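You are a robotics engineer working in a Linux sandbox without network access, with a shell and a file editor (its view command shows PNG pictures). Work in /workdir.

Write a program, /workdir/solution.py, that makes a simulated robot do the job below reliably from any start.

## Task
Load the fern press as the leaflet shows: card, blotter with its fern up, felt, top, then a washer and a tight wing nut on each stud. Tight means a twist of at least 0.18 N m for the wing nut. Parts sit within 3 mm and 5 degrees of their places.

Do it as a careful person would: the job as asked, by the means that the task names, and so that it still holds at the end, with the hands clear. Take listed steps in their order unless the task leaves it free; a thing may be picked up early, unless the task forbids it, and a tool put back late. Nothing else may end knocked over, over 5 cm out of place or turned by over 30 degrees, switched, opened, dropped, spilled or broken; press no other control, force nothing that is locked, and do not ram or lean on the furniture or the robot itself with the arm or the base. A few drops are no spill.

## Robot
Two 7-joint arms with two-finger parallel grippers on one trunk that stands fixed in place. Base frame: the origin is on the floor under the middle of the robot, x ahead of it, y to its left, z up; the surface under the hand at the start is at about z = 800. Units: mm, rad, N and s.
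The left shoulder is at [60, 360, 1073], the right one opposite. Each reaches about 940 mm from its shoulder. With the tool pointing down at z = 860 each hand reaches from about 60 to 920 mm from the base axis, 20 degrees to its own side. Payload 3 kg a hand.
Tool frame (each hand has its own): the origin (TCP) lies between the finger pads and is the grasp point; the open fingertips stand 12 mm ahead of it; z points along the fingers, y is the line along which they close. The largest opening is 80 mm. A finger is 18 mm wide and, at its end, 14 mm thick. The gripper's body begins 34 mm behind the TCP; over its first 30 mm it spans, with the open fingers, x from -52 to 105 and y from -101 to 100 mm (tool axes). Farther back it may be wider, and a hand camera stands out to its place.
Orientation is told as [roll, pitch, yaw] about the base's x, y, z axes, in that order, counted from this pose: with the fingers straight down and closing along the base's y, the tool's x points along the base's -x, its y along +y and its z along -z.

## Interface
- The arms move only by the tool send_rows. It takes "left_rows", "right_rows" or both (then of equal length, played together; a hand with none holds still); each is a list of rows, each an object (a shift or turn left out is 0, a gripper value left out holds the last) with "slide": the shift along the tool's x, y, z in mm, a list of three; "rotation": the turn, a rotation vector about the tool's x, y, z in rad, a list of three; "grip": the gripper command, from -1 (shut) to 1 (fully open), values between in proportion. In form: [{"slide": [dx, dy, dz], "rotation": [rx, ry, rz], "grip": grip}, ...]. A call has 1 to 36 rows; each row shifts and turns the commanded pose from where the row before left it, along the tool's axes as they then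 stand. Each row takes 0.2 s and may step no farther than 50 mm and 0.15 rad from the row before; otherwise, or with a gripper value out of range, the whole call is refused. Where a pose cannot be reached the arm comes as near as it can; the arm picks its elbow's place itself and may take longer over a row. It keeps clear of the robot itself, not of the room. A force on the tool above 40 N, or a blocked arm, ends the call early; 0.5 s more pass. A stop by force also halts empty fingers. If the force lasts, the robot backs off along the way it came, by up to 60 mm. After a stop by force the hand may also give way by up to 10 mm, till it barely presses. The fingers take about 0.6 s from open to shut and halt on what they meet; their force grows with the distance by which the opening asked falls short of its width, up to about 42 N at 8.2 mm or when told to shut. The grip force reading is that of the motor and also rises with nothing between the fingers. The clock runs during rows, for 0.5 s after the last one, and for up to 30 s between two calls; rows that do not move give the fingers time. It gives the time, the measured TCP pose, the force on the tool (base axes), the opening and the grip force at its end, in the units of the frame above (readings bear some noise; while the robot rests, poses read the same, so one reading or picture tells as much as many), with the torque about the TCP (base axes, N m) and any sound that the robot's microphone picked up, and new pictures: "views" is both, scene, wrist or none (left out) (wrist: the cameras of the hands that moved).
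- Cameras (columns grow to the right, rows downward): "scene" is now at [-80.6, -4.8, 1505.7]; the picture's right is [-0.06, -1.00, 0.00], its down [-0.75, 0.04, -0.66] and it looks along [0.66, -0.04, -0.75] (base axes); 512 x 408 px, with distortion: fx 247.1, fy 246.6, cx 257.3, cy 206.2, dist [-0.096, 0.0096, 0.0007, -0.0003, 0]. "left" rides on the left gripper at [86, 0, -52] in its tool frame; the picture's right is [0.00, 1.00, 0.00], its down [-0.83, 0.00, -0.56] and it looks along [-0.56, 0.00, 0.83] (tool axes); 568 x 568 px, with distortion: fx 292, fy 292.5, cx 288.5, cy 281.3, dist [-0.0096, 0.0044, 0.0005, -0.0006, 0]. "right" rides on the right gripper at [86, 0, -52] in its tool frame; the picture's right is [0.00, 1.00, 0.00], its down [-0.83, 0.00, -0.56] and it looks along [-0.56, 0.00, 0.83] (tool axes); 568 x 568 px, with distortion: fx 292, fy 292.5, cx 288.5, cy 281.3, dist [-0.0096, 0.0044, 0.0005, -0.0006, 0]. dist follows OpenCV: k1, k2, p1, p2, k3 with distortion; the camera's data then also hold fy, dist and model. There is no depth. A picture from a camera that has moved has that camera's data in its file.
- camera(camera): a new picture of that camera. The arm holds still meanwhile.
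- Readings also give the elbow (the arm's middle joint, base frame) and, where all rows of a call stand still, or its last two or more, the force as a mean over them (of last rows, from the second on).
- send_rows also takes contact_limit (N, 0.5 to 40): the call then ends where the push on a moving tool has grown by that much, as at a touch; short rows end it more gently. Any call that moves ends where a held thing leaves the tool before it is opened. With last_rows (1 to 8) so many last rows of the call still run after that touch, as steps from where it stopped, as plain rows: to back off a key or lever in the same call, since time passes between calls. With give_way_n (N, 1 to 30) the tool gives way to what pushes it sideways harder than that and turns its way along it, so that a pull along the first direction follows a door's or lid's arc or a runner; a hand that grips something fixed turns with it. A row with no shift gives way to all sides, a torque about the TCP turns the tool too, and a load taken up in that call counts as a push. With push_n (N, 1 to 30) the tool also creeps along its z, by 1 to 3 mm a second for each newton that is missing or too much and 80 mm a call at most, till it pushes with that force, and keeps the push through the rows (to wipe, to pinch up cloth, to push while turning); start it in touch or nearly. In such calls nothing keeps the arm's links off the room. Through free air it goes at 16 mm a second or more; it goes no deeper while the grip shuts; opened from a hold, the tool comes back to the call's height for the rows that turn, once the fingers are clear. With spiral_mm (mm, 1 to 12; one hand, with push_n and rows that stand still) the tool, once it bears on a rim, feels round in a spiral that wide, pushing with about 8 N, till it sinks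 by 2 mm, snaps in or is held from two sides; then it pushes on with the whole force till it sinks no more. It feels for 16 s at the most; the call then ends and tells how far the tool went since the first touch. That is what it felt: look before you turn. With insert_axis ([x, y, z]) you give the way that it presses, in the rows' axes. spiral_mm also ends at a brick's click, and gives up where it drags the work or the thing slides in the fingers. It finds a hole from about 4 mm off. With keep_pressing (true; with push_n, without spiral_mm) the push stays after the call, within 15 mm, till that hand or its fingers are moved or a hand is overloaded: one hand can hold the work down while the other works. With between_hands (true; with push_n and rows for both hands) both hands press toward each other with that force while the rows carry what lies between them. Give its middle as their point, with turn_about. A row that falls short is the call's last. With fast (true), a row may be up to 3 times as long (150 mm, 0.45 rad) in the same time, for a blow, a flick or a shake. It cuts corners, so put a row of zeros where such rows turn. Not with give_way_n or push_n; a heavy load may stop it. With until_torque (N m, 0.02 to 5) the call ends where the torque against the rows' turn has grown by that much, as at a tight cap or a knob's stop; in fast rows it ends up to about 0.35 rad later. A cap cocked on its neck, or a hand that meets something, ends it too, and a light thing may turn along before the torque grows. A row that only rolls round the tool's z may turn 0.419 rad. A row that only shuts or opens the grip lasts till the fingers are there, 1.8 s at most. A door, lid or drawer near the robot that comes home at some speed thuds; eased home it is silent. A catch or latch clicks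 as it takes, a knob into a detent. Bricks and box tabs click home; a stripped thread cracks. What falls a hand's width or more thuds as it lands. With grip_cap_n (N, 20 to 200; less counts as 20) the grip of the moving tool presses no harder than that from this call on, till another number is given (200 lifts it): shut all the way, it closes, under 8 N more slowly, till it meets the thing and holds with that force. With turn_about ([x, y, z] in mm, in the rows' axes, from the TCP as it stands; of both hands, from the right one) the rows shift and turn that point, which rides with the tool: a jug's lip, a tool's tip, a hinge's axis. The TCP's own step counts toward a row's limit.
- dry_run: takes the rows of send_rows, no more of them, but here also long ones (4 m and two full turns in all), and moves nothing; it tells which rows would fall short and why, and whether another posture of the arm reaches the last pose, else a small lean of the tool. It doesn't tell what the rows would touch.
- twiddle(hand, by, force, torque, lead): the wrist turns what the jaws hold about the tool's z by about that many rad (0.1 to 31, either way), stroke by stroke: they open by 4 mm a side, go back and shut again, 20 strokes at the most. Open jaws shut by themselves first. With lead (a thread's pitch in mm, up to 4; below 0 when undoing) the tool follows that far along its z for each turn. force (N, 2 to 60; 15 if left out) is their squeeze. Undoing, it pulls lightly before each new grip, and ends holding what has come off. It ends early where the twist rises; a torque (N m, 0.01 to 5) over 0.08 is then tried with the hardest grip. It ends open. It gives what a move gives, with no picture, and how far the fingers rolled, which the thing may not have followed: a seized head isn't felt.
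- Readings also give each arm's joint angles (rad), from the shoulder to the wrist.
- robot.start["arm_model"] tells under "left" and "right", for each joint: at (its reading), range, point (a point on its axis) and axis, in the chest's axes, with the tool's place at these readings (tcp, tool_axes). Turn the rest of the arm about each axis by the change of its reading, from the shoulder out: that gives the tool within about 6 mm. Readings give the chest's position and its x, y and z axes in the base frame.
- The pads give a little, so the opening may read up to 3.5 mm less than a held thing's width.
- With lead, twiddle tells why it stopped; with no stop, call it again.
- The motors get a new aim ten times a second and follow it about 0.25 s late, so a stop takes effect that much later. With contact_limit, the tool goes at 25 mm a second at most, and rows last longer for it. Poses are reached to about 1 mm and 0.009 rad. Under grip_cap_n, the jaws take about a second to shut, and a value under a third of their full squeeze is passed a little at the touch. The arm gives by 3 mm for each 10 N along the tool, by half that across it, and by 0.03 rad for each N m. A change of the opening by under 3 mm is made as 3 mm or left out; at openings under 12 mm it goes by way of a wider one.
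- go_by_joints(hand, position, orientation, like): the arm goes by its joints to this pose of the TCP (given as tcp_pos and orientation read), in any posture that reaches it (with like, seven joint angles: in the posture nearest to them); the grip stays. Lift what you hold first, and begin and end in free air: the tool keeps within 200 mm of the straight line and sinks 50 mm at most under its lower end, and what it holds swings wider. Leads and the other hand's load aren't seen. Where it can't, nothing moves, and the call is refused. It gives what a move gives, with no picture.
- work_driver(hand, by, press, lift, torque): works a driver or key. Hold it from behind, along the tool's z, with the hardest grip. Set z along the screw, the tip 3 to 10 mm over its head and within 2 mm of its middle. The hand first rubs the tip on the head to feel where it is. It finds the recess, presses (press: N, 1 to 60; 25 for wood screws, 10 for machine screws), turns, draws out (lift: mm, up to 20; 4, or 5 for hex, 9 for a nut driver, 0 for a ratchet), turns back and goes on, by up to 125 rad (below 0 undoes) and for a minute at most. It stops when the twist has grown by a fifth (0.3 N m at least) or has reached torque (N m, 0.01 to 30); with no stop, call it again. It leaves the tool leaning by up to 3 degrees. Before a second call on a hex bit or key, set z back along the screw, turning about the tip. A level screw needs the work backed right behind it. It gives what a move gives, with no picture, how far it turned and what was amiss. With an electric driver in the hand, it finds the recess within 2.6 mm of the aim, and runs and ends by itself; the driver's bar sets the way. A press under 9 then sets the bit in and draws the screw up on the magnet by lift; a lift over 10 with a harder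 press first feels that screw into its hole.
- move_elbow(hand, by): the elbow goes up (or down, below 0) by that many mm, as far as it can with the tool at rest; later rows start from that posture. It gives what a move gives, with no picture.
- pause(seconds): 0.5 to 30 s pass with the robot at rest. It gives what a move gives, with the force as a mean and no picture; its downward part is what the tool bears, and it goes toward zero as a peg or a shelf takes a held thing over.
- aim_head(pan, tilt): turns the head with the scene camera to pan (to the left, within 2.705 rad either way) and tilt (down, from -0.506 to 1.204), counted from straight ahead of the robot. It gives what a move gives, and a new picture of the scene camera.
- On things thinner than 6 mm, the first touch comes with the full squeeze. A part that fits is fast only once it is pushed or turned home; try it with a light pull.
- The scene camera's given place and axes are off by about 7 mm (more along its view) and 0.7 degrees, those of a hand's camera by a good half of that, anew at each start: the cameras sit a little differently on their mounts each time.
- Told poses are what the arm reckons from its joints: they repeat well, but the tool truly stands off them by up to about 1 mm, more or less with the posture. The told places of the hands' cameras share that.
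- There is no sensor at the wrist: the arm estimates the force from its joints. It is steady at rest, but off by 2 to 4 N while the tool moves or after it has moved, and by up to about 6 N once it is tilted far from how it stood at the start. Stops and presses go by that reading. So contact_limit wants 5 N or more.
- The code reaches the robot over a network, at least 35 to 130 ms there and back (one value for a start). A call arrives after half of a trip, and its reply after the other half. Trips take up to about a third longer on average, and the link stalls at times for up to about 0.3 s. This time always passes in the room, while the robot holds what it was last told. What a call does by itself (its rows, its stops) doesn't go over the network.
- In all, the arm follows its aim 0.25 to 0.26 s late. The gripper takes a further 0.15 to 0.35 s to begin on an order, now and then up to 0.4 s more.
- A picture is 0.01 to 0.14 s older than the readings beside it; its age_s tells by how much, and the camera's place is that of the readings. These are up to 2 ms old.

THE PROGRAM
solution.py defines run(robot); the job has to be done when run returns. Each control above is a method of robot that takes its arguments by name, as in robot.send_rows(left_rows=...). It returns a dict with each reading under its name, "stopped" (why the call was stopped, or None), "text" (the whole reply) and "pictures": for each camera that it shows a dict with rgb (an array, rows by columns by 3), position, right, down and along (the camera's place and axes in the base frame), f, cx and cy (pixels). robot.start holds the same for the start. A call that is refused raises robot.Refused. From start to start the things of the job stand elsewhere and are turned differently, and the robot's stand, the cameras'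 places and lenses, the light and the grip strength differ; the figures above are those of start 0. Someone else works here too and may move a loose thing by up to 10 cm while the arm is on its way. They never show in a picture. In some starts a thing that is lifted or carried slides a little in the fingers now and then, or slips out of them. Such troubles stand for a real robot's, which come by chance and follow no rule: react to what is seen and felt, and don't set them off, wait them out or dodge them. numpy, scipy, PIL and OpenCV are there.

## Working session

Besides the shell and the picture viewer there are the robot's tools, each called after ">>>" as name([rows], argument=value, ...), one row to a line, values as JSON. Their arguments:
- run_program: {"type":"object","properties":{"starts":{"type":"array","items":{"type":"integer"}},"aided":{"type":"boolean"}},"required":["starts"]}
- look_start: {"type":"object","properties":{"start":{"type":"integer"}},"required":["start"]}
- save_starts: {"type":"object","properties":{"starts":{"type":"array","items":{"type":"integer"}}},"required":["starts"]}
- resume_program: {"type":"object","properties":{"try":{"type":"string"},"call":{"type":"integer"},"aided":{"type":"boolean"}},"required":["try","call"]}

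Start 0 reads:
clock: 0.0
left_tcp_pos: [617.7, 245.6, 1087.1]
left_orientation: [0.0, 0.0, 0.0]
left_ft_force: [0.0, 0.0, 0.0]
left_torque: [0.0, 0.0, 0.0]
left_opening: 80.1
left_gripper_force: 0.1
left_joint angles: [0.105, 0.052, 0.099, 1.962, -0.005, 1.127, 0.208]
left_elbow: [156.9, 342.2, 1384.1]
right_tcp_pos: [467.5, -214.3, 1131.6]
right_orientation: [-0.002, 0.0, 0.0]
right_ft_force: [0.0, 0.0, 0.0]
right_torque: [0.0, 0.0, 0.0]
right_opening: 80.1
right_gripper_force: 0.0
right_joint angles: [0.209, -0.391, 0.119, 2.32, 0.047, 1.213, 0.304]
right_elbow: [14.1, -359.9, 1396.0]
chest position: [-0.2, -0.1, 1073.0]
chest axes: [[1.0, 0.0, 0.0], [0.0, 1.0, 0.0], [0.0, 0.0, 1.0]]
head pan, tilt: [-0.058, 0.85]
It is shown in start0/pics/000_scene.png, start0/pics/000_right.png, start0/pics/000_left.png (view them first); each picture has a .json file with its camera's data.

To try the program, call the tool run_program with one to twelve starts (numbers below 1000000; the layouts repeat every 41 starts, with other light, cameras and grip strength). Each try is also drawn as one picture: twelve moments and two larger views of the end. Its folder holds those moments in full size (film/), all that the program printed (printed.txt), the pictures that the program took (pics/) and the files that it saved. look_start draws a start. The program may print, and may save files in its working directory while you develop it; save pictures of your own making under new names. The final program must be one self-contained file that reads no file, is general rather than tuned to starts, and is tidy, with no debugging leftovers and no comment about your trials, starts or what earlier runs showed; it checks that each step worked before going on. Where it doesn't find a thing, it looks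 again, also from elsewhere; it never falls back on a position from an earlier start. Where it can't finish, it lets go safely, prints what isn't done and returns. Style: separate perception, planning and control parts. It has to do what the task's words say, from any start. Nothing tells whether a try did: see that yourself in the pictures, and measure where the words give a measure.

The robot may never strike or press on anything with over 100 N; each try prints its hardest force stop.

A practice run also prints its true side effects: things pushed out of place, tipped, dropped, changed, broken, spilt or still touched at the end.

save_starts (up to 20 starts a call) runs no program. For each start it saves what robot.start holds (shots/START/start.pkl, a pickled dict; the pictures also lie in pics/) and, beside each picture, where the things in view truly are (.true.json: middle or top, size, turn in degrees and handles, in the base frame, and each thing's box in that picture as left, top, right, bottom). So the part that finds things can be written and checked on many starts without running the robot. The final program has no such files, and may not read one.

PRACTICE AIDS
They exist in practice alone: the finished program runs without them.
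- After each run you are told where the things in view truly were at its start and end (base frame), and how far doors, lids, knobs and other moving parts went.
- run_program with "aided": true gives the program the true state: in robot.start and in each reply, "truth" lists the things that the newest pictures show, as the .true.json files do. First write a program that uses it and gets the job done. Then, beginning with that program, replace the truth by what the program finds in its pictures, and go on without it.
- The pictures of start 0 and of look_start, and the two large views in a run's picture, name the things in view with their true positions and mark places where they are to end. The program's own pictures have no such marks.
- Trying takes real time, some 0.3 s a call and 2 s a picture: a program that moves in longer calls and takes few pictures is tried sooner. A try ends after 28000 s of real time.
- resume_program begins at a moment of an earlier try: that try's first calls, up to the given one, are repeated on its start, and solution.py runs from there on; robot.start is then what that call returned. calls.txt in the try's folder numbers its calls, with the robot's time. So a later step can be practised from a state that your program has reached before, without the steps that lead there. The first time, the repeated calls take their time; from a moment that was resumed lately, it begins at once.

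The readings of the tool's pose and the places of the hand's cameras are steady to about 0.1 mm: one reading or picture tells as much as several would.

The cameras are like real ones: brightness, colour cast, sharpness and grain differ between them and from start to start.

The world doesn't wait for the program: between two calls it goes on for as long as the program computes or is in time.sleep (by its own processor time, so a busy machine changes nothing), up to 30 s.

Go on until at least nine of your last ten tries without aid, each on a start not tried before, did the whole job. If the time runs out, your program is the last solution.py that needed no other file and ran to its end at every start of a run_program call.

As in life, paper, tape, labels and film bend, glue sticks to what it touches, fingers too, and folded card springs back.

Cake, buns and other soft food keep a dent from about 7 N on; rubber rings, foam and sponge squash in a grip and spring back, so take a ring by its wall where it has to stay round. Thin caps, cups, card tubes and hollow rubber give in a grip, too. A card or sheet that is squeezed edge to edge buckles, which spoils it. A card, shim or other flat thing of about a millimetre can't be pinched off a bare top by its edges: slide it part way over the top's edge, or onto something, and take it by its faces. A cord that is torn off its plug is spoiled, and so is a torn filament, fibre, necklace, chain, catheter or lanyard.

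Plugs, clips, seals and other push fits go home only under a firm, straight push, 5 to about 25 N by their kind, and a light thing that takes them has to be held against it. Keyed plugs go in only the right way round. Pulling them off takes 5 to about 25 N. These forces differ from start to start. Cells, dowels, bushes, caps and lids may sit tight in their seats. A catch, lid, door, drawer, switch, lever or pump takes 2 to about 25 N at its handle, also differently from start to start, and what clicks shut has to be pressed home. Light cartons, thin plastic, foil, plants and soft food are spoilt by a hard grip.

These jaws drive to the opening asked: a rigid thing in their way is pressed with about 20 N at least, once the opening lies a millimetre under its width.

```bash
cd /workdir; ls -laR . | head -50; for f in start0/pics/*.json; do echo $f; cat $f; echo; done; nproc; free -g; python3 -V
```

```text
.:
total 16
drwxr-xr-x  4 agent agent 4096 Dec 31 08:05 .
drwxr-xr-x 22 root  root  4096 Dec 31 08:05 ..
drwxr-xr-x  2 agent agent 4096 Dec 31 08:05 pics
drwxr-xr-x  3 agent agent 4096 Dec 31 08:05 start0

./pics:
total 8
drwxr-xr-x 2 agent agent 4096 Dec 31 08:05 .
drwxr-xr-x 4 agent agent 4096 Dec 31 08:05 ..

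./start0:
total 12
drwxr-xr-x 3 agent agent 4096 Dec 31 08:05 .
drwxr-xr-x 4 agent agent 4096 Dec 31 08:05 ..
drwxr-xr-x 2 agent agent 4096 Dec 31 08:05 pics

./start0/pics:
total 1192
drwxr-xr-x 2 agent agent   4096 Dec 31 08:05 .
drwxr-xr-x 3 agent agent   4096 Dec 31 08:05 ..
-rw-r--r-- 1 agent agent    273 Jan  1  1970 000_left.json
-rw-r--r-- 1 agent agent 449436 Jan  1  1970 000_left.png
-rw-r--r-- 1 agent agent    272 Jan  1  1970 000_right.json
-rw-r--r-- 1 agent agent 383822 Jan  1  1970 000_right.png
-rw-r--r-- 1 agent agent    274 Jan  1  1970 000_scene.json
-rw-r--r-- 1 agent agent 363423 Jan  1  1970 000_scene.png
start0/pics/000_left.json
{"position": [531.5, 246.2, 1139.7], "right": [-0.0003, 1.0, -0.0008], "down": [0.8276, 0.0007, 0.5613], "along": [0.5613, -0.0005, -0.8276], "f": 292.0, "cx": 288.5, "cy": 281.3, "fy": 292.5, "dist": [-0.0096, 0.0044, 0.0005, -0.0006, 0], "model": "radial", "age_s": 0.02}
start0/pics/000_right.json
{"position": [381.4, -214.5, 1183.5], "right": [0.0002, 1.0, -0.0024], "down": [0.8279, 0.0012, 0.561], "along": [0.561, -0.0021, -0.8279], "f": 292.0, "cx": 288.5, "cy": 281.3, "fy": 292.5, "dist": [-0.0096, 0.0044, 0.0005, -0.0006, 0], "model": "radial", "age_s": 0.026}
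start0/pics/000_scene.json
{"position": [-80.6, -4.8, 1505.7], "right": [-0.0569, -0.9984, 0.0], "down": [-0.7504, 0.0428, -0.6596], "along": [0.6586, -0.0375, -0.7516], "f": 247.1, "cx": 257.3, "cy": 206.2, "fy": 246.6, "dist": [-0.096, 0.0096, 0.0007, -0.0003, 0], "model": "radial", "age_s": 0.034}
2
               total        used        free      shared  buff/cache   available
Mem:               3           0           3           0           0           3
Swap:              0           0           0
Python 3.13.15
```

View /workdir/start0/pics/000_scene.png

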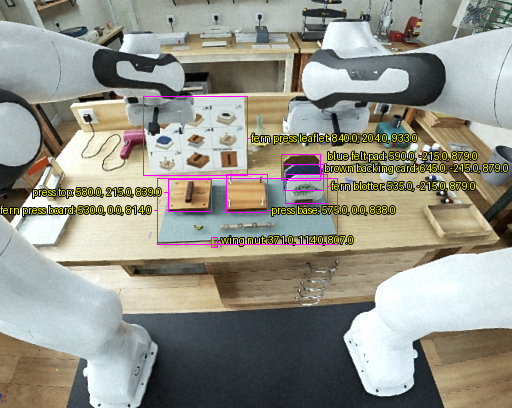

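View /workdir/start0/pics/000_right.png

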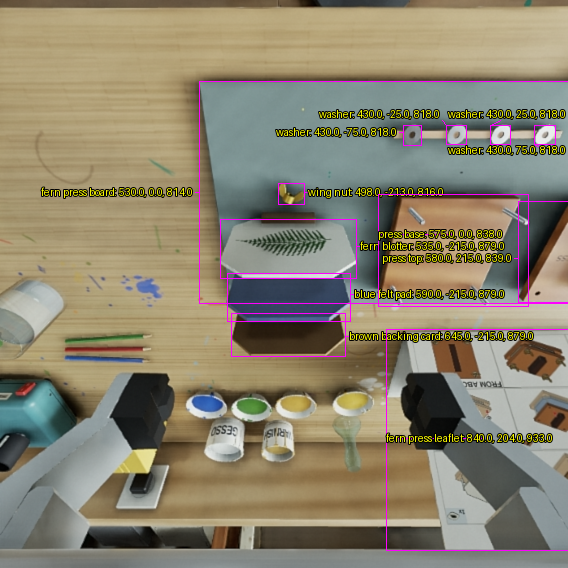

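View /workdir/start0/pics/000_left.png

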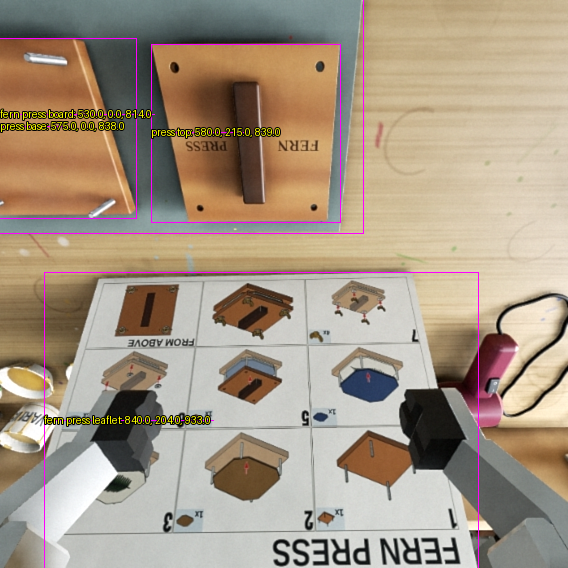

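>>> save_starts(starts=[0,1,2,3,4,5,6,7,8,9,10,11,12,13,14,15,16,17,18,19])

```text
shots/0: start.pkl, pics/000_scene.true.json, pics/000_right.true.json, pics/000_left.true.json
shots/1: start.pkl, pics/000_scene.true.json, pics/000_right.true.json, pics/000_left.true.json
shots/2: start.pkl, pics/000_scene.true.json, pics/000_right.true.json, pics/000_left.true.json
shots/3: start.pkl, pics/000_scene.true.json, pics/000_right.true.json, pics/000_left.true.json
shots/4: start.pkl, pics/000_scene.true.json, pics/000_right.true.json, pics/000_left.true.json
shots/5: start.pkl, pics/000_scene.true.json, pics/000_right.true.json, pics/000_left.true.json
shots/6: start.pkl, pics/000_scene.true.json, pics/000_right.true.json, pics/000_left.true.json
shots/7: start.pkl, pics/000_scene.true.json, pics/000_right.true.json, pics/000_left.true.json
shots/8: start.pkl, pics/000_scene.true.json, pics/000_right.true.json, pics/000_left.true.json
shots/9: start.pkl, pics/000_scene.true.json, pics/000_right.true.json, pics/000_left.true.json
shots/10: start.pkl, pics/000_scene.true.json, pics/000_right.true.json, pics/000_left.true.json
shots/11: start.pkl, pics/000_scene.true.json, pics/000_right.true.json, pics/000_left.true.json
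shots/12: start.pkl, pics/000_scene.true.json, pics/000_right.true.json, pics/000_left.true.json
shots/13: start.pkl, pics/000_scene.true.json, pics/000_right.true.json, pics/000_left.true.json
shots/14: start.pkl, pics/000_scene.true.json, pics/000_right.true.json, pics/000_left.true.json
shots/15: start.pkl, pics/000_scene.true.json, pics/000_right.true.json, pics/000_left.true.json
shots/16: start.pkl, pics/000_scene.true.json, pics/000_right.true.json, pics/000_left.true.json
shots/17: start.pkl, pics/000_scene.true.json, pics/000_right.true.json, pics/000_left.true.json
shots/18: start.pkl, pics/000_scene.true.json, pics/000_right.true.json, pics/000_left.true.json
shots/19: start.pkl, pics/000_scene.true.json, pics/000_right.true.json, pics/000_left.true.json
```

>>> look_start(start=1)

```text
clock: 0.0
left_tcp_pos: [585.3, 340.2, 1139.9]
left_orientation: [0.0, 0.0, 0.0]
left_ft_force: [0.0, 0.0, 0.0]
left_torque: [0.0, 0.0, 0.0]
left_opening: 80.0
left_gripper_force: 0.0
left_joint angles: [0.047, -0.108, -0.009, 2.016, -0.002, 1.234, 0.04]
left_elbow: [108.0, 358.1, 1396.0]
right_tcp_pos: [564.7, -260.7, 1113.4]
right_orientation: [0.0, 0.0, 0.0]
right_ft_force: [0.0, 0.0, 0.0]
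right_torque: [0.0, 0.0, 0.0]
right_opening: 80.0
right_gripper_force: 0.2
right_joint angles: [0.103, -0.129, 0.087, 2.108, 0.012, 1.162, 0.185]
right_elbow: [99.9, -349.0, 1397.0]
chest position: [0.1, -0.0, 1073.1]
chest axes: [[1.0, 0.0, 0.0], [0.0, 1.0, 0.0], [0.0, 0.0, 1.0]]
head pan, tilt: [-0.016, 0.798]
pictures: runs/002_start1/pics/000_scene.png, runs/002_start1/pics/000_right.png, runs/002_start1/pics/000_left.png
```

```bash
cd /workdir; for f in shots/0/pics/*.true.json; do echo $f; cat $f; echo; done; ls -la shots/0/pics; python3 -c "
import pickle
d=pickle.load(open('shots/0/start.pkl','rb'))
for k,v in d.items():
    if k=='pictures':
        for c,p in v.items():
            print(c,{a:(b if a!='rgb' else b.shape) for a,b in p.items()})
    else: print(k,repr(v))
"; pip list 2>/dev/null
```

```text
shots/0/pics/000_left.true.json
{"time_s": 0.0, "things": [{"name": "brown backing card", "centre": [645.0, -215.0, 879.0], "size": [140.0, 140.0, 4.0], "yaw": -90.0, "tilt": 90, "foot_top_z": [809.0, 949.0]}, {"name": "fern blotter", "centre": [535.0, -215.0, 879.0], "size": [140.0, 140.0, 4.0], "yaw": -90.0, "tilt": 90, "foot_top_z": [809.0, 949.0]}, {"name": "blue felt pad", "centre": [590.0, -215.0, 879.0], "size": [140.0, 140.0, 6.0], "yaw": -90.0, "tilt": 90, "foot_top_z": [809.0, 949.0]}, {"name": "press top", "centre": [580.0, 215.0, 839.0], "size": [150.0, 150.0, 32.0], "yaw": -90.0, "tilt": 0, "foot_top_z": [823.0, 855.0], "box": [151, 44, 340, 222]}, {"name": "washer", "centre": [430.0, 75.0, 818.0], "size": [20.0, 20.0, 2.0], "yaw": -90.0, "tilt": 0, "foot_top_z": [817.0, 819.0]}, {"name": "washer", "centre": [430.0, 25.0, 818.0], "size": [20.0, 20.0, 2.0], "yaw": -90.0, "tilt": 0, "foot_top_z": [817.0, 819.0]}, {"name": "washer", "centre": [430.0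, -25.0, 818.0], "size": [20.0, 20.0, 2.0], "yaw": -90.0, "tilt": 0, "foot_top_z": [817.0, 819.0]}, {"name": "washer", "centre": [430.0, -75.0, 818.0], "size": [20.0, 20.0, 2.0], "yaw": -90.0, "tilt": 0, "foot_top_z": [817.0, 819.0]}, {"name": "wing nut", "centre": [371.0, 114.0, 807.0], "size": [34.0, 14.0, 19.0], "yaw": 5.0, "tilt": 88, "foot_top_z": [795.0, 820.0]}, {"name": "wing nut", "centre": [498.0, -213.0, 816.0], "size": [34.0, 14.0, 19.0], "yaw": -114.0, "tilt": 90, "foot_top_z": [809.0, 823.0]}, {"name": "fern press leaflet", "centre": [840.0, 204.0, 933.0], "size": [420.0, 193.0, 265.0], "yaw": -89.0, "tilt": 0, "foot_top_z": [800.0, 1065.0], "box": [44, 272, 478, 572]}, {"name": "press base", "centre": [575.0, 0.0, 838.0], "size": [150.0, 150.0, 58.0], "yaw": -90.0, "tilt": 0, "foot_top_z": [809.0, 867.0], "box": [-1, 38, 136, 218]}, {"name": "fern press board", "centre": [530.0, 0.0, 814.0], "size": [620.0, 300.0, 29.0], "yaw": -90.0, "tilt": 0, "foot_top_z": [800.0, 829.0], "box": [-2, -9, 363, 233]}]}
shots/0/pics/000_right.true.json
{"time_s": 0.0, "things": [{"name": "brown backing card", "centre": [645.0, -215.0, 879.0], "size": [140.0, 140.0, 4.0], "yaw": -90.0, "tilt": 90, "foot_top_z": [809.0, 949.0], "box": [231, 313, 345, 356]}, {"name": "fern blotter", "centre": [535.0, -215.0, 879.0], "size": [140.0, 140.0, 4.0], "yaw": -90.0, "tilt": 90, "foot_top_z": [809.0, 949.0], "box": [220, 219, 356, 278]}, {"name": "blue felt pad", "centre": [590.0, -215.0, 879.0], "size": [140.0, 140.0, 6.0], "yaw": -90.0, "tilt": 90, "foot_top_z": [809.0, 949.0], "box": [227, 273, 350, 321]}, {"name": "press top", "centre": [580.0, 215.0, 839.0], "size": [150.0, 150.0, 32.0], "yaw": -90.0, "tilt": 0, "foot_top_z": [823.0, 855.0], "box": [518, 201, 577, 302]}, {"name":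 "washer", "centre": [430.0, 75.0, 818.0], "size": [20.0, 20.0, 2.0], "yaw": -90.0, "tilt": 0, "foot_top_z": [817.0, 819.0], "box": [534, 125, 555, 144]}, {"name": "washer", "centre": [430.0, 25.0, 818.0], "size": [20.0, 20.0, 2.0], "yaw": -90.0, "tilt": 0, "foot_top_z": [817.0, 819.0], "box": [490, 125, 510, 144]}, {"name": "washer", "centre": [430.0, -25.0, 818.0], "size": [20.0, 20.0, 2.0], "yaw": -90.0, "tilt": 0, "foot_top_z": [817.0, 819.0], "box": [446, 125, 466, 144]}, {"name": "washer", "centre": [430.0, -75.0, 818.0], "size": [20.0, 20.0, 2.0], "yaw": -90.0, "tilt": 0, "foot_top_z": [817.0, 819.0], "box": [403, 125, 421, 145]}, {"name": "wing nut", "centre": [371.0, 114.0, 807.0], "size": [34.0, 14.0, 19.0], "yaw": 5.0, "tilt": 88, "foot_top_z": [795.0, 820.0]}, {"name": "wing nut", "centre": [498.0, -213.0, 816.0], "size": [34.0, 14.0, 19.0], "yaw": -114.0, "tilt": 90, "foot_top_z": [809.0, 823.0], "box": [278, 183, 304, 204]}, {"name": "fern press leaflet", "centre": [840.0, 204.0, 933.0], "size": [420.0, 193.0, 265.0], "yaw": -89.0, "tilt": 0, "foot_top_z": [800.0, 1065.0], "box": [386, 329, 577, 550]}, {"name": "press base", "centre": [575.0, 0.0, 838.0], "size": [150.0, 150.0, 58.0], "yaw": -90.0, "tilt": 0, "foot_top_z": [809.0, 867.0], "box": [378, 194, 528, 306]}, {"name": "fern press board", "centre": [530.0, 0.0, 814.0], "size": [620.0, 300.0, 29.0], "yaw": -90.0, "tilt": 0, "foot_top_z": [800.0, 829.0], "box": [199, 81, 577, 303]}]}
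shots/0/pics/000_scene.true.json
{"time_s": 0.0, "things": [{"name": "brown backing card", "centre": [645.0, -215.0, 879.0], "size": [140.0, 140.0, 4.0], "yaw": -90.0, "tilt": 90, "foot_top_z": [809.0, 949.0], "box": [281, 154, 320, 180]}, {"name": "fern blotter", "centre": [535.0, -215.0, 879.0], "size": [140.0, 140.0, 4.0], "yaw": -90.0, "tilt": 90, "foot_top_z": [809.0, 949.0], "box": [285, 174, 327, 203]}, {"name": "blue felt pad", "centre": [590.0, -215.0, 879.0], "size": [140.0, 140.0, 6.0], "yaw": -90.0, "tilt": 90, "foot_top_z": [809.0, 949.0], "box": [283, 164, 323, 190]}, {"name": "press top", "centre": [580.0, 215.0, 839.0], "size": [150.0, 150.0, 32.0], "yaw": -90.0, "tilt": 0, "foot_top_z": [823.0, 855.0], "box": [168, 179, 211, 211]}, {"name": "washer", "centre": [430.0, 75.0, 818.0], "size": [20.0, 20.0, 2.0], "yaw": -90.0, "tilt": 0, "foot_top_z": [817.0, 819.0]}, {"name": "washer", "centre": [430.0, 25.0, 818.0], "size": [20.0, 20.0, 2.0], "yaw": -90.0, "tilt": 0, "foot_top_z": [817.0, 819.0]}, {"name": "washer", "centre": [430.0, -25.0, 818.0], "size": [20.0, 20.0, 2.0], "yaw": -90.0, "tilt": 0, "foot_top_z": [817.0, 819.0]}, {"name": "washer", "centre": [430.0, -75.0, 818.0], "size": [20.0, 20.0, 2.0], "yaw": -90.0, "tilt": 0, "foot_top_z": [817.0, 819.0]}, {"name": "wing nut", "centre": [371.0, 114.0, 807.0], "size": [34.0, 14.0, 19.0], "yaw": 5.0, "tilt": 88, "foot_top_z": [795.0, 820.0], "box": [211, 237, 217, 247]}, {"name": "wing nut", "centre": [498.0, -213.0, 816.0], "size": [34.0, 14.0, 19.0], "yaw": -114.0, "tilt": 90, "foot_top_z": [809.0, 823.0]}, {"name": "fern press leaflet", "centre": [840.0, 204.0, 933.0], "size": [420.0, 193.0, 265.0], "yaw": -89.0, "tilt": 0, "foot_top_z": [800.0, 1065.0], "box": [143, 96, 247, 175]}, {"name": "press base",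 "centre": [575.0, 0.0, 838.0], "size": [150.0, 150.0, 58.0], "yaw": -90.0, "tilt": 0, "foot_top_z": [809.0, 867.0], "box": [226, 174, 267, 212]}, {"name": "fern press board", "centre": [530.0, 0.0, 814.0], "size": [620.0, 300.0, 29.0], "yaw": -90.0, "tilt": 0, "foot_top_z": [800.0, 829.0], "box": [157, 178, 337, 244]}]}
total 1232
drwxr-xr-x 2 agent agent   4096 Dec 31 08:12 .
drwxr-xr-x 3 agent agent   4096 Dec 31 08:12 ..
-rw-r--r-- 1 agent agent    273 Jan  1  1970 000_left.json
-rw-r--r-- 1 agent agent 470362 Jan  1  1970 000_left.png
-rw-r--r-- 1 agent agent   1974 Jan  1  1970 000_left.true.json
-rw-r--r-- 1 agent agent    272 Jan  1  1970 000_right.json
-rw-r--r-- 1 agent agent 384219 Jan  1  1970 000_right.png
-rw-r--r-- 1 agent agent   2211 Jan  1  1970 000_right.true.json
-rw-r--r-- 1 agent agent    274 Jan  1  1970 000_scene.json
-rw-r--r-- 1 agent agent 370291 Jan  1  1970 000_scene.png
-rw-r--r-- 1 agent agent   2095 Jan  1  1970 000_scene.true.json
stopped None
text 'clock: 0.0\nleft_tcp_pos: [617.7, 245.6, 1087.1]\nleft_orientation: [0.0, 0.0, 0.0]\nleft_ft_force: [0.0, 0.0, 0.0]\nleft_torque: [0.0, 0.0, 0.0]\nleft_opening: 80.1\nleft_gripper_force: 0.1\nleft_joint angles: [0.105, 0.052, 0.099, 1.962, -0.005, 1.127, 0.208]\nleft_elbow: [156.9, 342.2, 1384.1]\nright_tcp_pos: [467.5, -214.3, 1131.6]\nright_orientation: [-0.002, 0.0, 0.0]\nright_ft_force: [0.0, 0.0, 0.0]\nright_torque: [0.0, 0.0, 0.0]\nright_opening: 80.1\nright_gripper_force: 0.0\nright_joint angles: [0.209, -0.391, 0.119, 2.32, 0.047, 1.213, 0.304]\nright_elbow: [14.1, -359.9, 1396.0]\nchest position: [-0.2, -0.1, 1073.0]\nchest axes: [[1.0, 0.0, 0.0], [0.0, 1.0, 0.0], [0.0, 0.0, 1.0]]\nhead pan, tilt: [-0.058, 0.85]'
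clock 0.0
left_tcp_pos [617.7, 245.6, 1087.1]
left_orientation [0.0, 0.0, 0.0]
left_ft_force [0.0, 0.0, 0.0]
left_torque [0.0, 0.0, 0.0]
left_opening 80.1
left_gripper_force 0.1
left_joint angles [0.105, 0.052, 0.099, 1.962, -0.005, 1.127, 0.208]
left_elbow [156.9, 342.2, 1384.1]
right_tcp_pos [467.5, -214.3, 1131.6]
right_orientation [-0.002, 0.0, 0.0]
right_ft_force [0.0, 0.0, 0.0]
right_torque [0.0, 0.0, 0.0]
right_opening 80.1
right_gripper_force 0.0
right_joint angles [0.209, -0.391, 0.119, 2.32, 0.047, 1.213, 0.304]
right_elbow [14.1, -359.9, 1396.0]
chest position [-0.2, -0.1, 1073.0]
chest axes [[1.0, 0.0, 0.0], [0.0, 1.0, 0.0], [0.0, 0.0, 1.0]]
head pan, tilt [-0.058, 0.85]
scene {'position': array([ -80.6,   -4.8, 1505.7]), 'right': array([-0.0569, -0.9984,  0.    ]), 'down': array([-0.7504,  0.0428, -0.6596]), 'along': array([ 0.6586, -0.0375, -0.7516]), 'f': 247.1, 'cx': 257.3, 'cy': 206.2, 'fy': 246.6, 'dist': array([-0.096 ,  0.0096,  0.0007, -0.0003,  0.    ]), 'model': 'radial', 'age_s': 0.034, 'rgb': (408, 512, 3)}
right {'position': array([ 381.4, -214.5, 1183.5]), 'right': array([ 2.0e-04,  1.0e+00, -2.4e-03]), 'down': array([0.8279, 0.0012, 0.561 ]), 'along': array([ 0.561 , -0.0021, -0.8279]), 'f': 292.0, 'cx': 288.5, 'cy': 281.3, 'fy': 292.5, 'dist': array([-0.0096,  0.0044,  0.0005, -0.0006,  0.    ]), 'model': 'radial', 'age_s': 0.026, 'rgb': (568, 568, 3)}
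left {'position': array([ 531.5,  246.2, 1139.7]), 'right': array([-3.e-04,  1.e+00, -8.e-04]), 'down': array([8.276e-01, 7.000e-04, 5.613e-01]), 'along': array([ 5.613e-01, -5.000e-04, -8.276e-01]), 'f': 292.0, 'cx': 288.5, 'cy': 281.3, 'fy': 292.5, 'dist': array([-0.0096,  0.0044,  0.0005, -0.0006,  0.    ]), 'model': 'radial', 'age_s': 0.02, 'rgb': (568, 568, 3)}
arm_model {'left': {'at': [0.10402, 0.05219, 0.10018, 1.96192, -0.00576, 1.12783, 0.20682], 'range': [[-2.86234, 2.86234], [-1.72788, 1.72788], [-2.86234, 2.86234], [0.10472, 3.03687], [-2.86234, 2.86234], [-0.57596, 3.12414], [-3.64774, 2.07694]], 'point': [[60.0, 360.0, 0.0], [60.0, 360.0, 0.0], [76.4, 358.3, 315.6], [157.1, 341.6, 311.3], [531.3, 263.7, 221.2], [531.3, 263.7, 221.2], [617.5, 245.6, 114.2]], 'axis': [[0.0, 0.0, -1.0], [0.1038, 0.9946, 0.0], [-0.0519, 0.0054, -0.9986], [0.2026, 0.9792, -0.0052], [-0.8843, 0.1852, 0.4287], [0.205, 0.9788, 0.0], [0.0, 0.0, 1.0]], 'slides': [False, False, False, False, False, False, False], 'tcp': [617.5, 245.6, 14.2], 'tool_axes': [[-1.0, -0.0004, 0.0], [-0.0004, 1.0, 0.0], [0.0, 0.0, -1.0]]}, 'right': {'at': [0.20874, -0.39165, 0.11956, 2.31902, 0.04695, 1.213, 0.30316], 'range': [[-2.86234, 2.86234], [-1.72788, 1.72788], [-2.86234, 2.86234], [0.10472, 3.03687], [-2.86234, 2.86234], [-0.57596, 3.12414], [-3.64774, 2.07694]], 'point': [[60.0, -360.0, 0.0], [60.0, -360.0, 0.0], [-58.0, -385.0, 292.1], [14.0, -359.7, 323.3], [383.7, -240.2, 265.7], [383.7, -240.2, 265.7], [467.7, -214.2, 158.6]], 'axis': [[0.0, 0.0, 1.0], [-0.2073, 0.9783, 0.0], [-0.3734, -0.0791, 0.9243], [-0.3136, 0.9485, -0.0455], [0.8939, 0.2787, -0.3511], [-0.2983, 0.9545, -0.0016], [-0.0004, -0.0018, -1.0]], 'slides': [False, False, False, False, False, False, False], 'tcp': [467.6, -214.3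, 58.6], 'tool_axes': [[-1.0, 0.0002, 0.0004], [0.0002, 1.0, -0.0018], [-0.0004, -0.0018, -1.0]]}}
```

View /workdir/runs/002_start1/pics/000_scene.png

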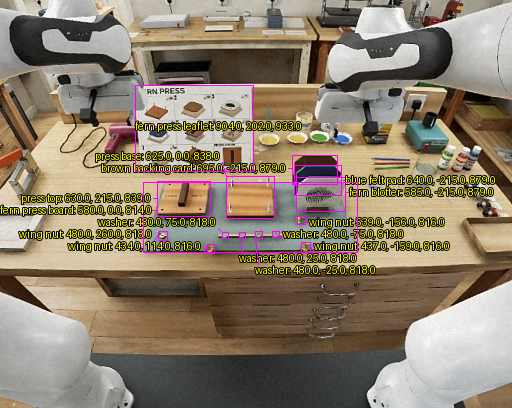

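View /workdir/runs/002_start1/pics/000_right.png

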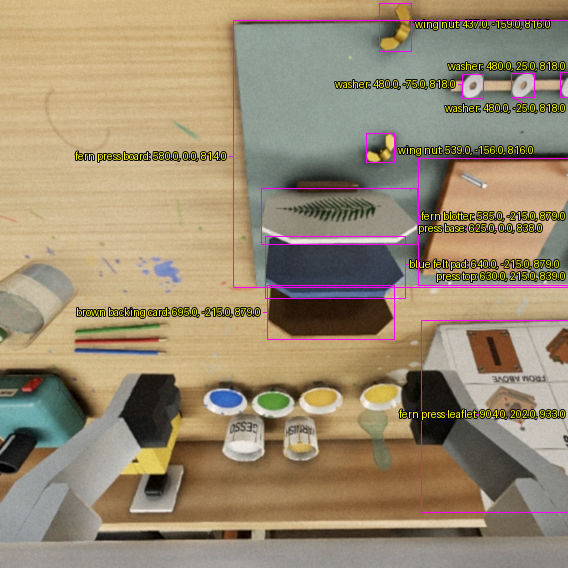

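```bash
cd /workdir; cat > tab.py <<'E'
import json,sys,glob
for s in map(int,sys.argv[1:]):
    T={}
    for c in ['scene','left','right']:
        for t in json.load(open(f'shots/{s}/pics/000_{c}.true.json'))['things']:
            T[(t['name'],tuple(t['centre']))]=t
    print('---',s)
    for k,t in T.items():
        if t['name']=='washer': print('  w',t['centre'],t['tilt'],end=''); continue
        print('\n ',t['name'],t['centre'],t['size'],t['yaw'],t['tilt'],t['foot_top_z'],{a:b for a,b in t.items() if a not in('name','centre','size','yaw','tilt','foot_top_z','box')} or '',end='')
    print()
E
python3 tab.py $(seq 0 19)
```

```text
--- 0

  brown backing card [645.0, -215.0, 879.0] [140.0, 140.0, 4.0] -90.0 90 [809.0, 949.0] 
  fern blotter [535.0, -215.0, 879.0] [140.0, 140.0, 4.0] -90.0 90 [809.0, 949.0] 
  blue felt pad [590.0, -215.0, 879.0] [140.0, 140.0, 6.0] -90.0 90 [809.0, 949.0] 
  press top [580.0, 215.0, 839.0] [150.0, 150.0, 32.0] -90.0 0 [823.0, 855.0]   w [430.0, 75.0, 818.0] 0  w [430.0, 25.0, 818.0] 0  w [430.0, -25.0, 818.0] 0  w [430.0, -75.0, 818.0] 0
  wing nut [371.0, 114.0, 807.0] [34.0, 14.0, 19.0] 5.0 88 [795.0, 820.0] 
  wing nut [498.0, -213.0, 816.0] [34.0, 14.0, 19.0] -114.0 90 [809.0, 823.0] 
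  fern press leaflet [840.0, 204.0, 933.0] [420.0, 193.0, 265.0] -89.0 0 [800.0, 1065.0] 
  press base [575.0, 0.0, 838.0] [150.0, 150.0, 58.0] -90.0 0 [809.0, 867.0] 
  fern press board [530.0, 0.0, 814.0] [620.0, 300.0, 29.0] -90.0 0 [800.0, 829.0] 
--- 1

  brown backing card [695.0, -215.0, 879.0] [140.0, 140.0, 4.0] -90.0 90 [809.0, 949.0] 
  fern blotter [585.0, -215.0, 879.0] [140.0, 140.0, 4.0] -90.0 90 [809.0, 949.0] 
  blue felt pad [640.0, -215.0, 879.0] [140.0, 140.0, 6.0] -90.0 90 [809.0, 949.0] 
  press top [630.0, 215.0, 839.0] [150.0, 150.0, 32.0] -90.0 0 [823.0, 855.0]   w [480.0, 75.0, 818.0] 0  w [480.0, 25.0, 818.0] 0  w [480.0, -25.0, 818.0] 0  w [480.0, -75.0, 818.0] 0
  wing nut [480.0, 260.0, 818.0] [34.0, 14.0, 19.0] -120.0 0 [809.0, 828.0] 
  wing nut [434.0, 114.0, 816.0] [34.0, 14.0, 19.0] -172.0 90 [809.0, 823.0] 
  wing nut [437.0, -159.0, 816.0] [34.0, 14.0, 19.0] -24.0 90 [809.0, 823.0] 
  wing nut [539.0, -156.0, 816.0] [34.0, 14.0, 19.0] -47.0 90 [809.0, 823.0] 
  press base [625.0, 0.0, 838.0] [150.0, 150.0, 58.0] -90.0 0 [809.0, 867.0] 
  fern press board [580.0, 0.0, 814.0] [620.0, 300.0, 29.0] -90.0 0 [800.0, 829.0] 
  fern press leaflet [904.0, 202.0, 933.0] [420.0, 193.0, 265.0] -89.0 0 [800.0, 1065.0] 
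--- 2

  brown backing card [545.0, -315.0, 879.0] [140.0, 140.0, 4.0] -90.0 90 [809.0, 949.0] 
  fern blotter [435.0, -315.0, 879.0] [140.0, 140.0, 4.0] -90.0 90 [809.0, 949.0] 
  blue felt pad [490.0, -315.0, 879.0] [140.0, 140.0, 6.0] -90.0 90 [809.0, 949.0] 
  press top [480.0, 115.0, 839.0] [150.0, 150.0, 32.0] -90.0 0 [823.0, 855.0]   w [330.0, -25.0, 818.0] 0  w [330.0, -75.0, 818.0] 0  w [330.0, -125.0, 818.0] 0  w [330.0, -175.0, 818.0] 0
  wing nut [330.0, 160.0, 818.0] [34.0, 14.0, 19.0] -120.0 0 [809.0, 828.0] 
  wing nut [271.0, -105.0, 807.0] [34.0, 14.0, 19.0] 30.0 85 [794.0, 821.0] 
  wing nut [274.0, -246.0, 808.0] [34.0, 14.0, 19.0] 156.0 81 [793.0, 822.0] 
  wing nut [392.0, -287.0, 816.0] [34.0, 14.0, 19.0] 71.0 90 [809.0, 823.0] 
  fern press leaflet [768.0, 103.0, 933.0] [420.0, 193.0, 265.0] -89.0 0 [800.0, 1065.0] 
  press base [475.0, -100.0, 838.0] [150.0, 150.0, 58.0] -90.0 0 [809.0, 867.0] 
  fern press board [430.0, -100.0, 814.0] [620.0, 300.0, 29.0] -90.0 0 [800.0, 829.0] 
--- 3

  brown backing card [545.0, -215.0, 879.0] [140.0, 140.0, 4.0] -90.0 90 [809.0, 949.0] 
  fern blotter [435.0, -215.0, 879.0] [140.0, 140.0, 4.0] -90.0 90 [809.0, 949.0] 
  blue felt pad [490.0, -215.0, 879.0] [140.0, 140.0, 6.0] -90.0 90 [809.0, 949.0] 
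  press top [480.0, 215.0, 839.0] [150.0, 150.0, 32.0] -90.0 0 [823.0, 855.0]   w [330.0, 75.0, 818.0] 0  w [330.0, 25.0, 818.0] 0  w [330.0, -25.0, 818.0] 0  w [330.0, -75.0, 818.0] 0
  wing nut [330.0, 260.0, 818.0] [34.0, 14.0, 19.0] -120.0 0 [809.0, 828.0] 
  wing nut [273.0, 137.0, 810.0] [34.0, 14.0, 19.0] -19.0 104 [795.0, 826.0] 
  wing nut [294.0, -163.0, 816.0] [34.0, 14.0, 19.0] -56.0 90 [809.0, 823.0] 
  wing nut [369.0, -216.0, 816.0] [34.0, 14.0, 19.0] 166.0 90 [809.0, 823.0] 
  fern press leaflet [711.0, 202.0, 933.0] [420.0, 193.0, 265.0] -89.0 0 [800.0, 1065.0] 
  paint dish [850.0, -200.0, 811.0] [86.0, 82.0, 22.0] 90.0 0 [800.0, 822.0] 
  dish of linseed oil [840.0, -80.0, 811.0] [86.0, 82.0, 22.0] 90.0 0 [800.0, 822.0] 
  paint dish [860.0, -295.0, 811.0] [86.0, 82.0, 22.0] 90.0 0 [800.0, 822.0] 
--- 4

  brown backing card [745.0, -215.0, 879.0] [140.0, 140.0, 4.0] -90.0 90 [809.0, 949.0] 
  fern blotter [635.0, -215.0, 879.0] [140.0, 140.0, 4.0] -90.0 90 [809.0, 949.0] 
  blue felt pad [690.0, -215.0, 879.0] [140.0, 140.0, 6.0] -90.0 90 [809.0, 949.0] 
  press top [680.0, 215.0, 839.0] [150.0, 150.0, 32.0] -90.0 0 [823.0, 855.0]   w [530.0, 75.0, 818.0] 0  w [530.0, 25.0, 818.0] 0  w [530.0, -25.0, 818.0] 0  w [530.0, -75.0, 818.0] 0
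  wing nut [543.0, 116.0, 816.0] [34.0, 14.0, 19.0] -101.0 90 [809.0, 823.0] 
  wing nut [486.0, -89.0, 816.0] [34.0, 14.0, 19.0] 22.0 90 [809.0, 823.0] 
  wing nut [507.0, -137.0, 816.0] [34.0, 14.0, 19.0] 57.0 90 [809.0, 823.0] 
  wing nut [564.0, -224.0, 816.0] [34.0, 14.0, 19.0] 106.0 90 [809.0, 823.0] 
  fern press board [630.0, 0.0, 814.0] [620.0, 300.0, 29.0] -90.0 0 [800.0, 829.0] 
  press base [675.0, 0.0, 838.0] [150.0, 150.0, 58.0] -90.0 0 [809.0, 867.0] 
  fern press leaflet [925.0, 201.0, 933.0] [420.0, 193.0, 265.0] -90.0 0 [800.0, 1065.0] 
--- 5

  brown backing card [595.0, -215.0, 879.0] [140.0, 140.0, 4.0] -90.0 90 [809.0, 949.0] 
  fern blotter [485.0, -215.0, 879.0] [140.0, 140.0, 4.0] -90.0 90 [809.0, 949.0] 
  blue felt pad [540.0, -215.0, 879.0] [140.0, 140.0, 6.0] -90.0 90 [809.0, 949.0] 
  press top [530.0, 215.0, 839.0] [150.0, 150.0, 32.0] -90.0 0 [823.0, 855.0]   w [380.0, -75.0, 818.0] 0
  wing nut [420.0, 125.0, 816.0] [34.0, 14.0, 19.0] 173.0 90 [809.0, 823.0] 
  wing nut [350.0, 118.0, 816.0] [34.0, 14.0, 19.0] -68.0 90 [809.0, 823.0] 
  wing nut [377.0, -142.0, 816.0] [34.0, 14.0, 19.0] -95.0 90 [809.0, 823.0] 
  wing nut [440.0, -161.0, 816.0] [34.0, 14.0, 19.0] 39.0 90 [809.0, 823.0] 
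  fern press leaflet [803.0, 193.0, 933.0] [420.0, 193.0, 265.0] -88.0 0 [800.0, 1065.0] 
  press base [525.0, 0.0, 838.0] [150.0, 150.0, 58.0] -90.0 0 [809.0, 867.0] 
  fern press board [480.0, 0.0, 814.0] [620.0, 300.0, 29.0] -90.0 0 [800.0, 829.0] 
  blunt pencil [714.0, -540.0, 803.0] [165.0, 8.0, 7.0] 95.0 0 [800.0, 807.0] 
  rinsing jar [620.0, -620.0, 850.0] [80.0, 76.0, 100.0] 90.0 0 [800.0, 900.0] 
--- 6

  brown backing card [595.0, -215.0, 879.0] [140.0, 140.0, 4.0] -90.0 90 [809.0, 949.0] 
  fern blotter [485.0, -215.0, 879.0] [140.0, 140.0, 4.0] -90.0 90 [809.0, 949.0] 
  blue felt pad [540.0, -215.0, 879.0] [140.0, 140.0, 6.0] -90.0 90 [809.0, 949.0] 
  press top [530.0, 215.0, 839.0] [150.0, 150.0, 32.0] -90.0 0 [823.0, 855.0]   w [380.0, 75.0, 818.0] 0  w [380.0, 25.0, 818.0] 0  w [380.0, -25.0, 818.0] 0  w [380.0, -75.0, 818.0] 0
  wing nut [380.0, 260.0, 818.0] [34.0, 14.0, 19.0] -120.0 0 [809.0, 828.0] 
  wing nut [428.0, 119.0, 816.0] [34.0, 14.0, 19.0] 77.0 90 [809.0, 823.0] 
  wing nut [447.0, -219.0, 816.0] [34.0, 14.0, 19.0] -68.0 90 [809.0, 823.0] 
  wing nut [356.0, -218.0, 816.0] [34.0, 14.0, 19.0] -42.0 90 [809.0, 823.0] 
  fern press leaflet [788.0, 194.0, 933.0] [420.0, 193.0, 265.0] -90.0 0 [800.0, 1065.0] 
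  press base [525.0, 0.0, 838.0] [150.0, 150.0, 58.0] -90.0 0 [809.0, 867.0] 
  fern press board [480.0, 0.0, 814.0] [620.0, 300.0, 29.0] -90.0 0 [800.0, 829.0] 
--- 7

  brown backing card [645.0, -265.0, 879.0] [140.0, 140.0, 4.0] -90.0 90 [809.0, 949.0] 
  fern blotter [535.0, -265.0, 879.0] [140.0, 140.0, 4.0] -90.0 90 [809.0, 949.0] 
  blue felt pad [590.0, -265.0, 879.0] [140.0, 140.0, 6.0] -90.0 90 [809.0, 949.0] 
  press top [580.0, 165.0, 839.0] [150.0, 150.0, 32.0] -90.0 0 [823.0, 855.0]   w [430.0, 25.0, 818.0] 0  w [430.0, -25.0, 818.0] 0  w [430.0, -75.0, 818.0] 0  w [430.0, -125.0, 818.0] 0
  wing nut [468.0, 80.0, 816.0] [34.0, 14.0, 19.0] -82.0 90 [809.0, 823.0] 
  wing nut [456.0, -188.0, 816.0] [34.0, 14.0, 19.0] -46.0 90 [809.0, 823.0] 
  press base [575.0, -50.0, 838.0] [150.0, 150.0, 58.0] -90.0 0 [809.0, 867.0] 
  fern press board [530.0, -50.0, 814.0] [620.0, 300.0, 29.0] -90.0 0 [800.0, 829.0] 
  fern press leaflet [862.0, 147.0, 933.0] [420.0, 193.0, 265.0] -91.0 0 [800.0, 1065.0] 
--- 8

  brown backing card [545.0, -265.0, 879.0] [140.0, 140.0, 4.0] -90.0 90 [809.0, 949.0] 
  fern blotter [435.0, -265.0, 879.0] [140.0, 140.0, 4.0] -90.0 90 [809.0, 949.0] 
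  blue felt pad [490.0, -265.0, 879.0] [140.0, 140.0, 6.0] -90.0 90 [809.0, 949.0] 
  press top [480.0, 165.0, 839.0] [150.0, 150.0, 32.0] -90.0 0 [823.0, 855.0]   w [330.0, 25.0, 818.0] 0  w [330.0, -25.0, 818.0] 0  w [330.0, -75.0, 818.0] 0  w [330.0, -125.0, 818.0] 0
  wing nut [372.0, 84.0, 816.0] [34.0, 14.0, 19.0] 95.0 90 [809.0, 823.0] 
  wing nut [313.0, 67.0, 816.0] [34.0, 14.0, 19.0] -163.0 90 [809.0, 823.0] 
  wing nut [303.0, -192.0, 816.0] [34.0, 14.0, 19.0] 98.0 90 [809.0, 823.0] 
  fern press leaflet [704.0, 148.0, 933.0] [420.0, 193.0, 265.0] -93.0 0 [800.0, 1065.0] 
  press base [475.0, -50.0, 838.0] [150.0, 150.0, 58.0] -90.0 0 [809.0, 867.0] 
  fern press board [430.0, -50.0, 814.0] [620.0, 300.0, 29.0] -90.0 0 [800.0, 829.0] Traceback (most recent call last):
  File "/workdir/tab.py", line 10, in <module>
    print('\n ',t['name'],t['centre'],t['size'],t['yaw'],t['tilt'],t['foot_top_z'],{a:b for a,b in t.items() if a not in('name','centre','size','yaw','tilt','foot_top_z','box')} or '',end='')
                                      ~^^^^^^^^
KeyError: 'size'
```

View /workdir/pics/a.png

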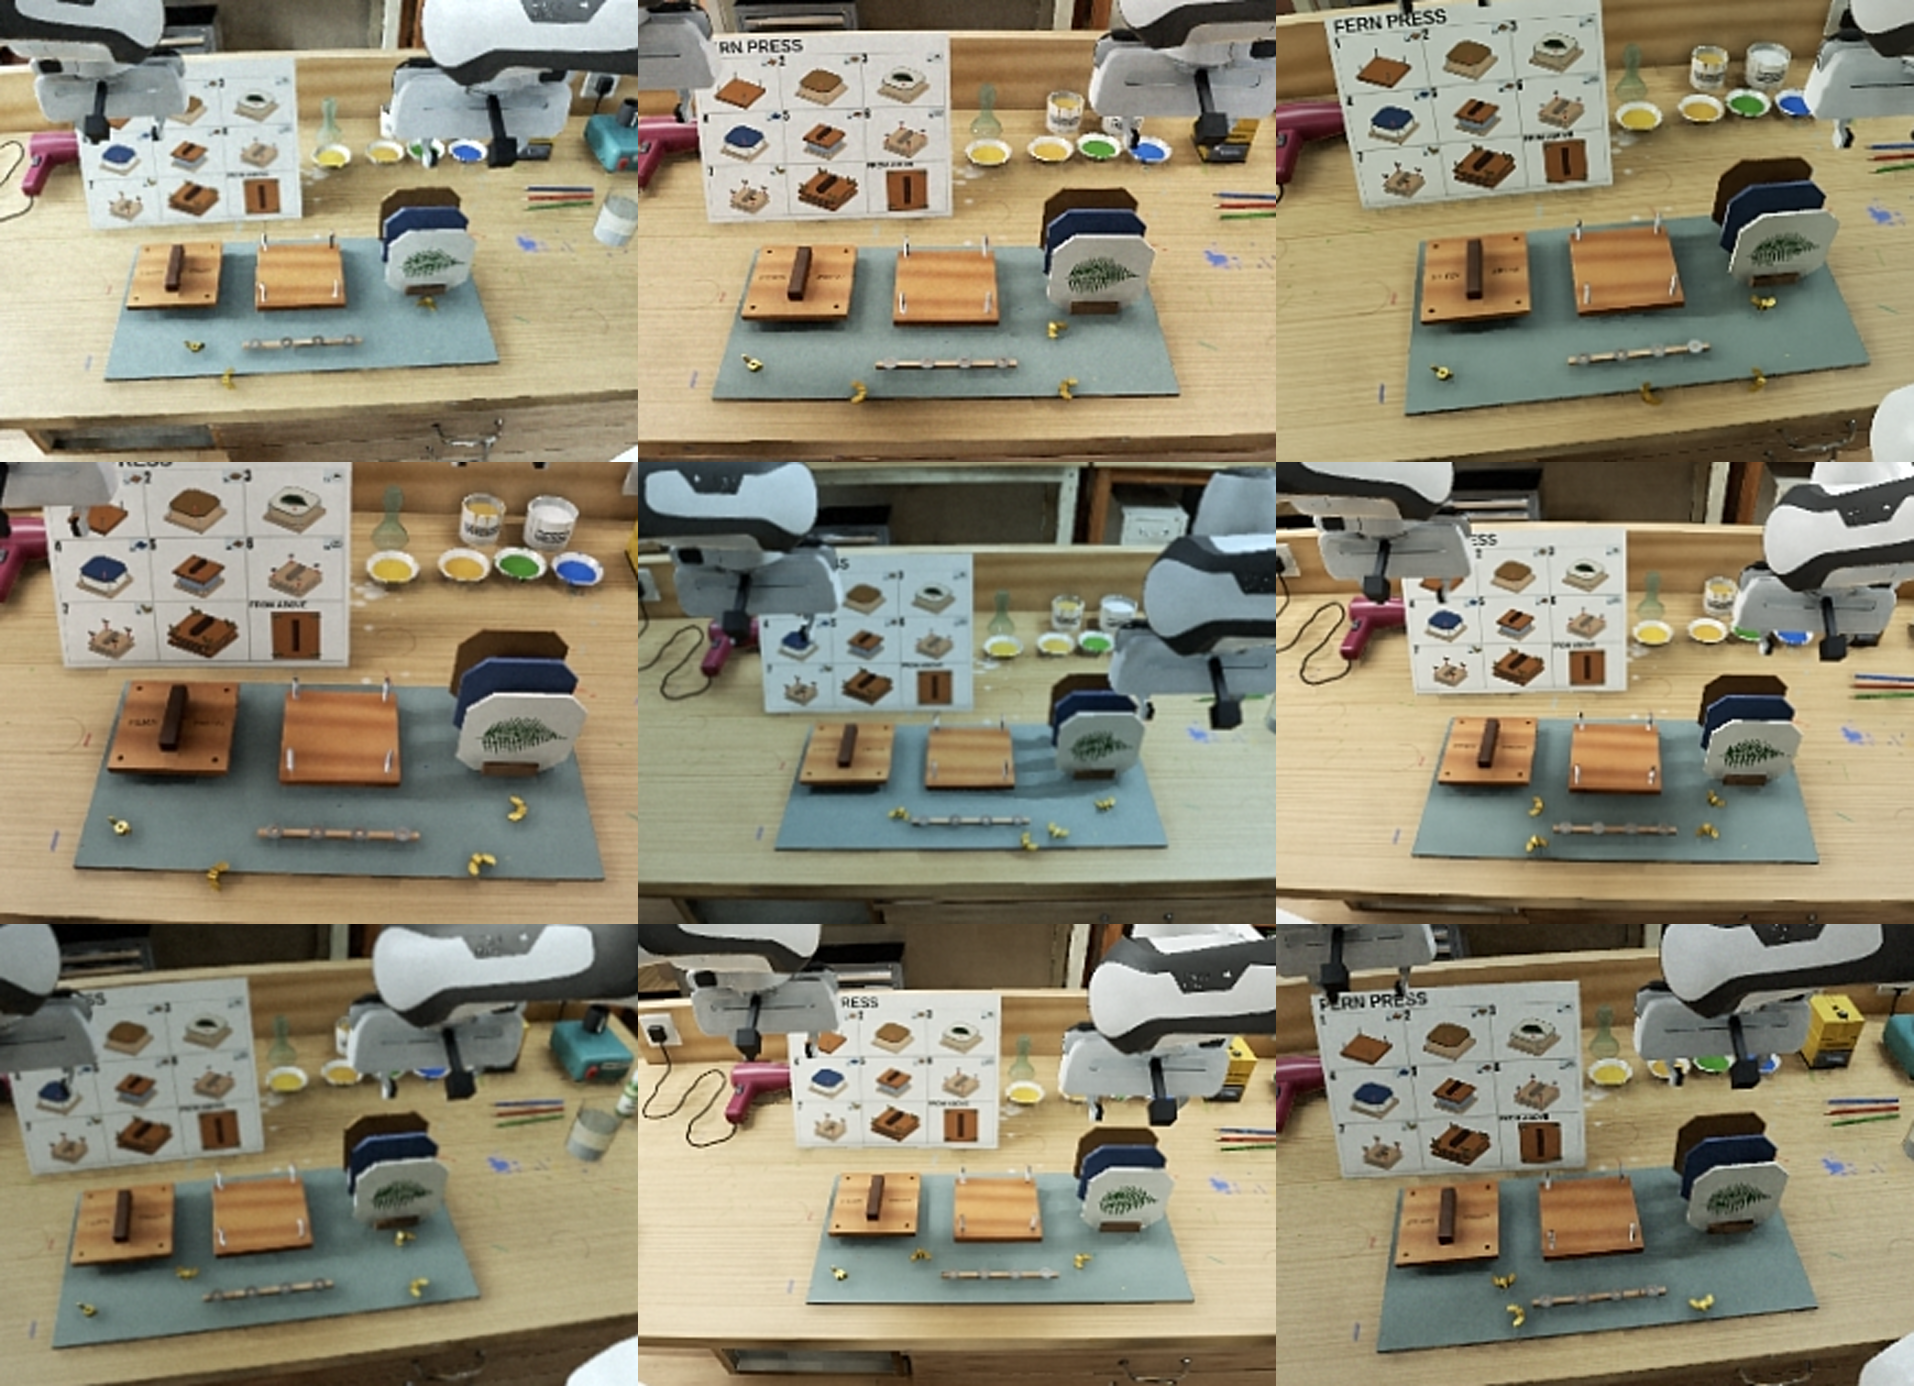

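>>> save_starts(starts=[20,21,22,23,24,25,26,27,28,29,30,31,32,33,34,35,36,37,38,39])

```text
shots/20: start.pkl, pics/000_scene.true.json, pics/000_right.true.json, pics/000_left.true.json
shots/21: start.pkl, pics/000_scene.true.json, pics/000_right.true.json, pics/000_left.true.json
shots/22: start.pkl, pics/000_scene.true.json, pics/000_right.true.json, pics/000_left.true.json
shots/23: start.pkl, pics/000_scene.true.json, pics/000_right.true.json, pics/000_left.true.json
shots/24: start.pkl, pics/000_scene.true.json, pics/000_right.true.json, pics/000_left.true.json
shots/25: start.pkl, pics/000_scene.true.json, pics/000_right.true.json, pics/000_left.true.json
shots/26: start.pkl, pics/000_scene.true.json, pics/000_right.true.json, pics/000_left.true.json
shots/27: start.pkl, pics/000_scene.true.json, pics/000_right.true.json, pics/000_left.true.json
shots/28: start.pkl, pics/000_scene.true.json, pics/000_right.true.json, pics/000_left.true.json
shots/29: start.pkl, pics/000_scene.true.json, pics/000_right.true.json, pics/000_left.true.json
shots/30: start.pkl, pics/000_scene.true.json, pics/000_right.true.json, pics/000_left.true.json
shots/31: start.pkl, pics/000_scene.true.json, pics/000_right.true.json, pics/000_left.true.json
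shots/32: start.pkl, pics/000_scene.true.json, pics/000_right.true.json, pics/000_left.true.json
shots/33: start.pkl, pics/000_scene.true.json, pics/000_right.true.json, pics/000_left.true.json
shots/34: start.pkl, pics/000_scene.true.json, pics/000_right.true.json, pics/000_left.true.json
shots/35: start.pkl, pics/000_scene.true.json, pics/000_right.true.json, pics/000_left.true.json
shots/36: start.pkl, pics/000_scene.true.json, pics/000_right.true.json, pics/000_left.true.json
shots/37: start.pkl, pics/000_scene.true.json, pics/000_right.true.json, pics/000_left.true.json
shots/38: start.pkl, pics/000_scene.true.json, pics/000_right.true.json, pics/000_left.true.json
shots/39: start.pkl, pics/000_scene.true.json, pics/000_right.true.json, pics/000_left.true.json
```

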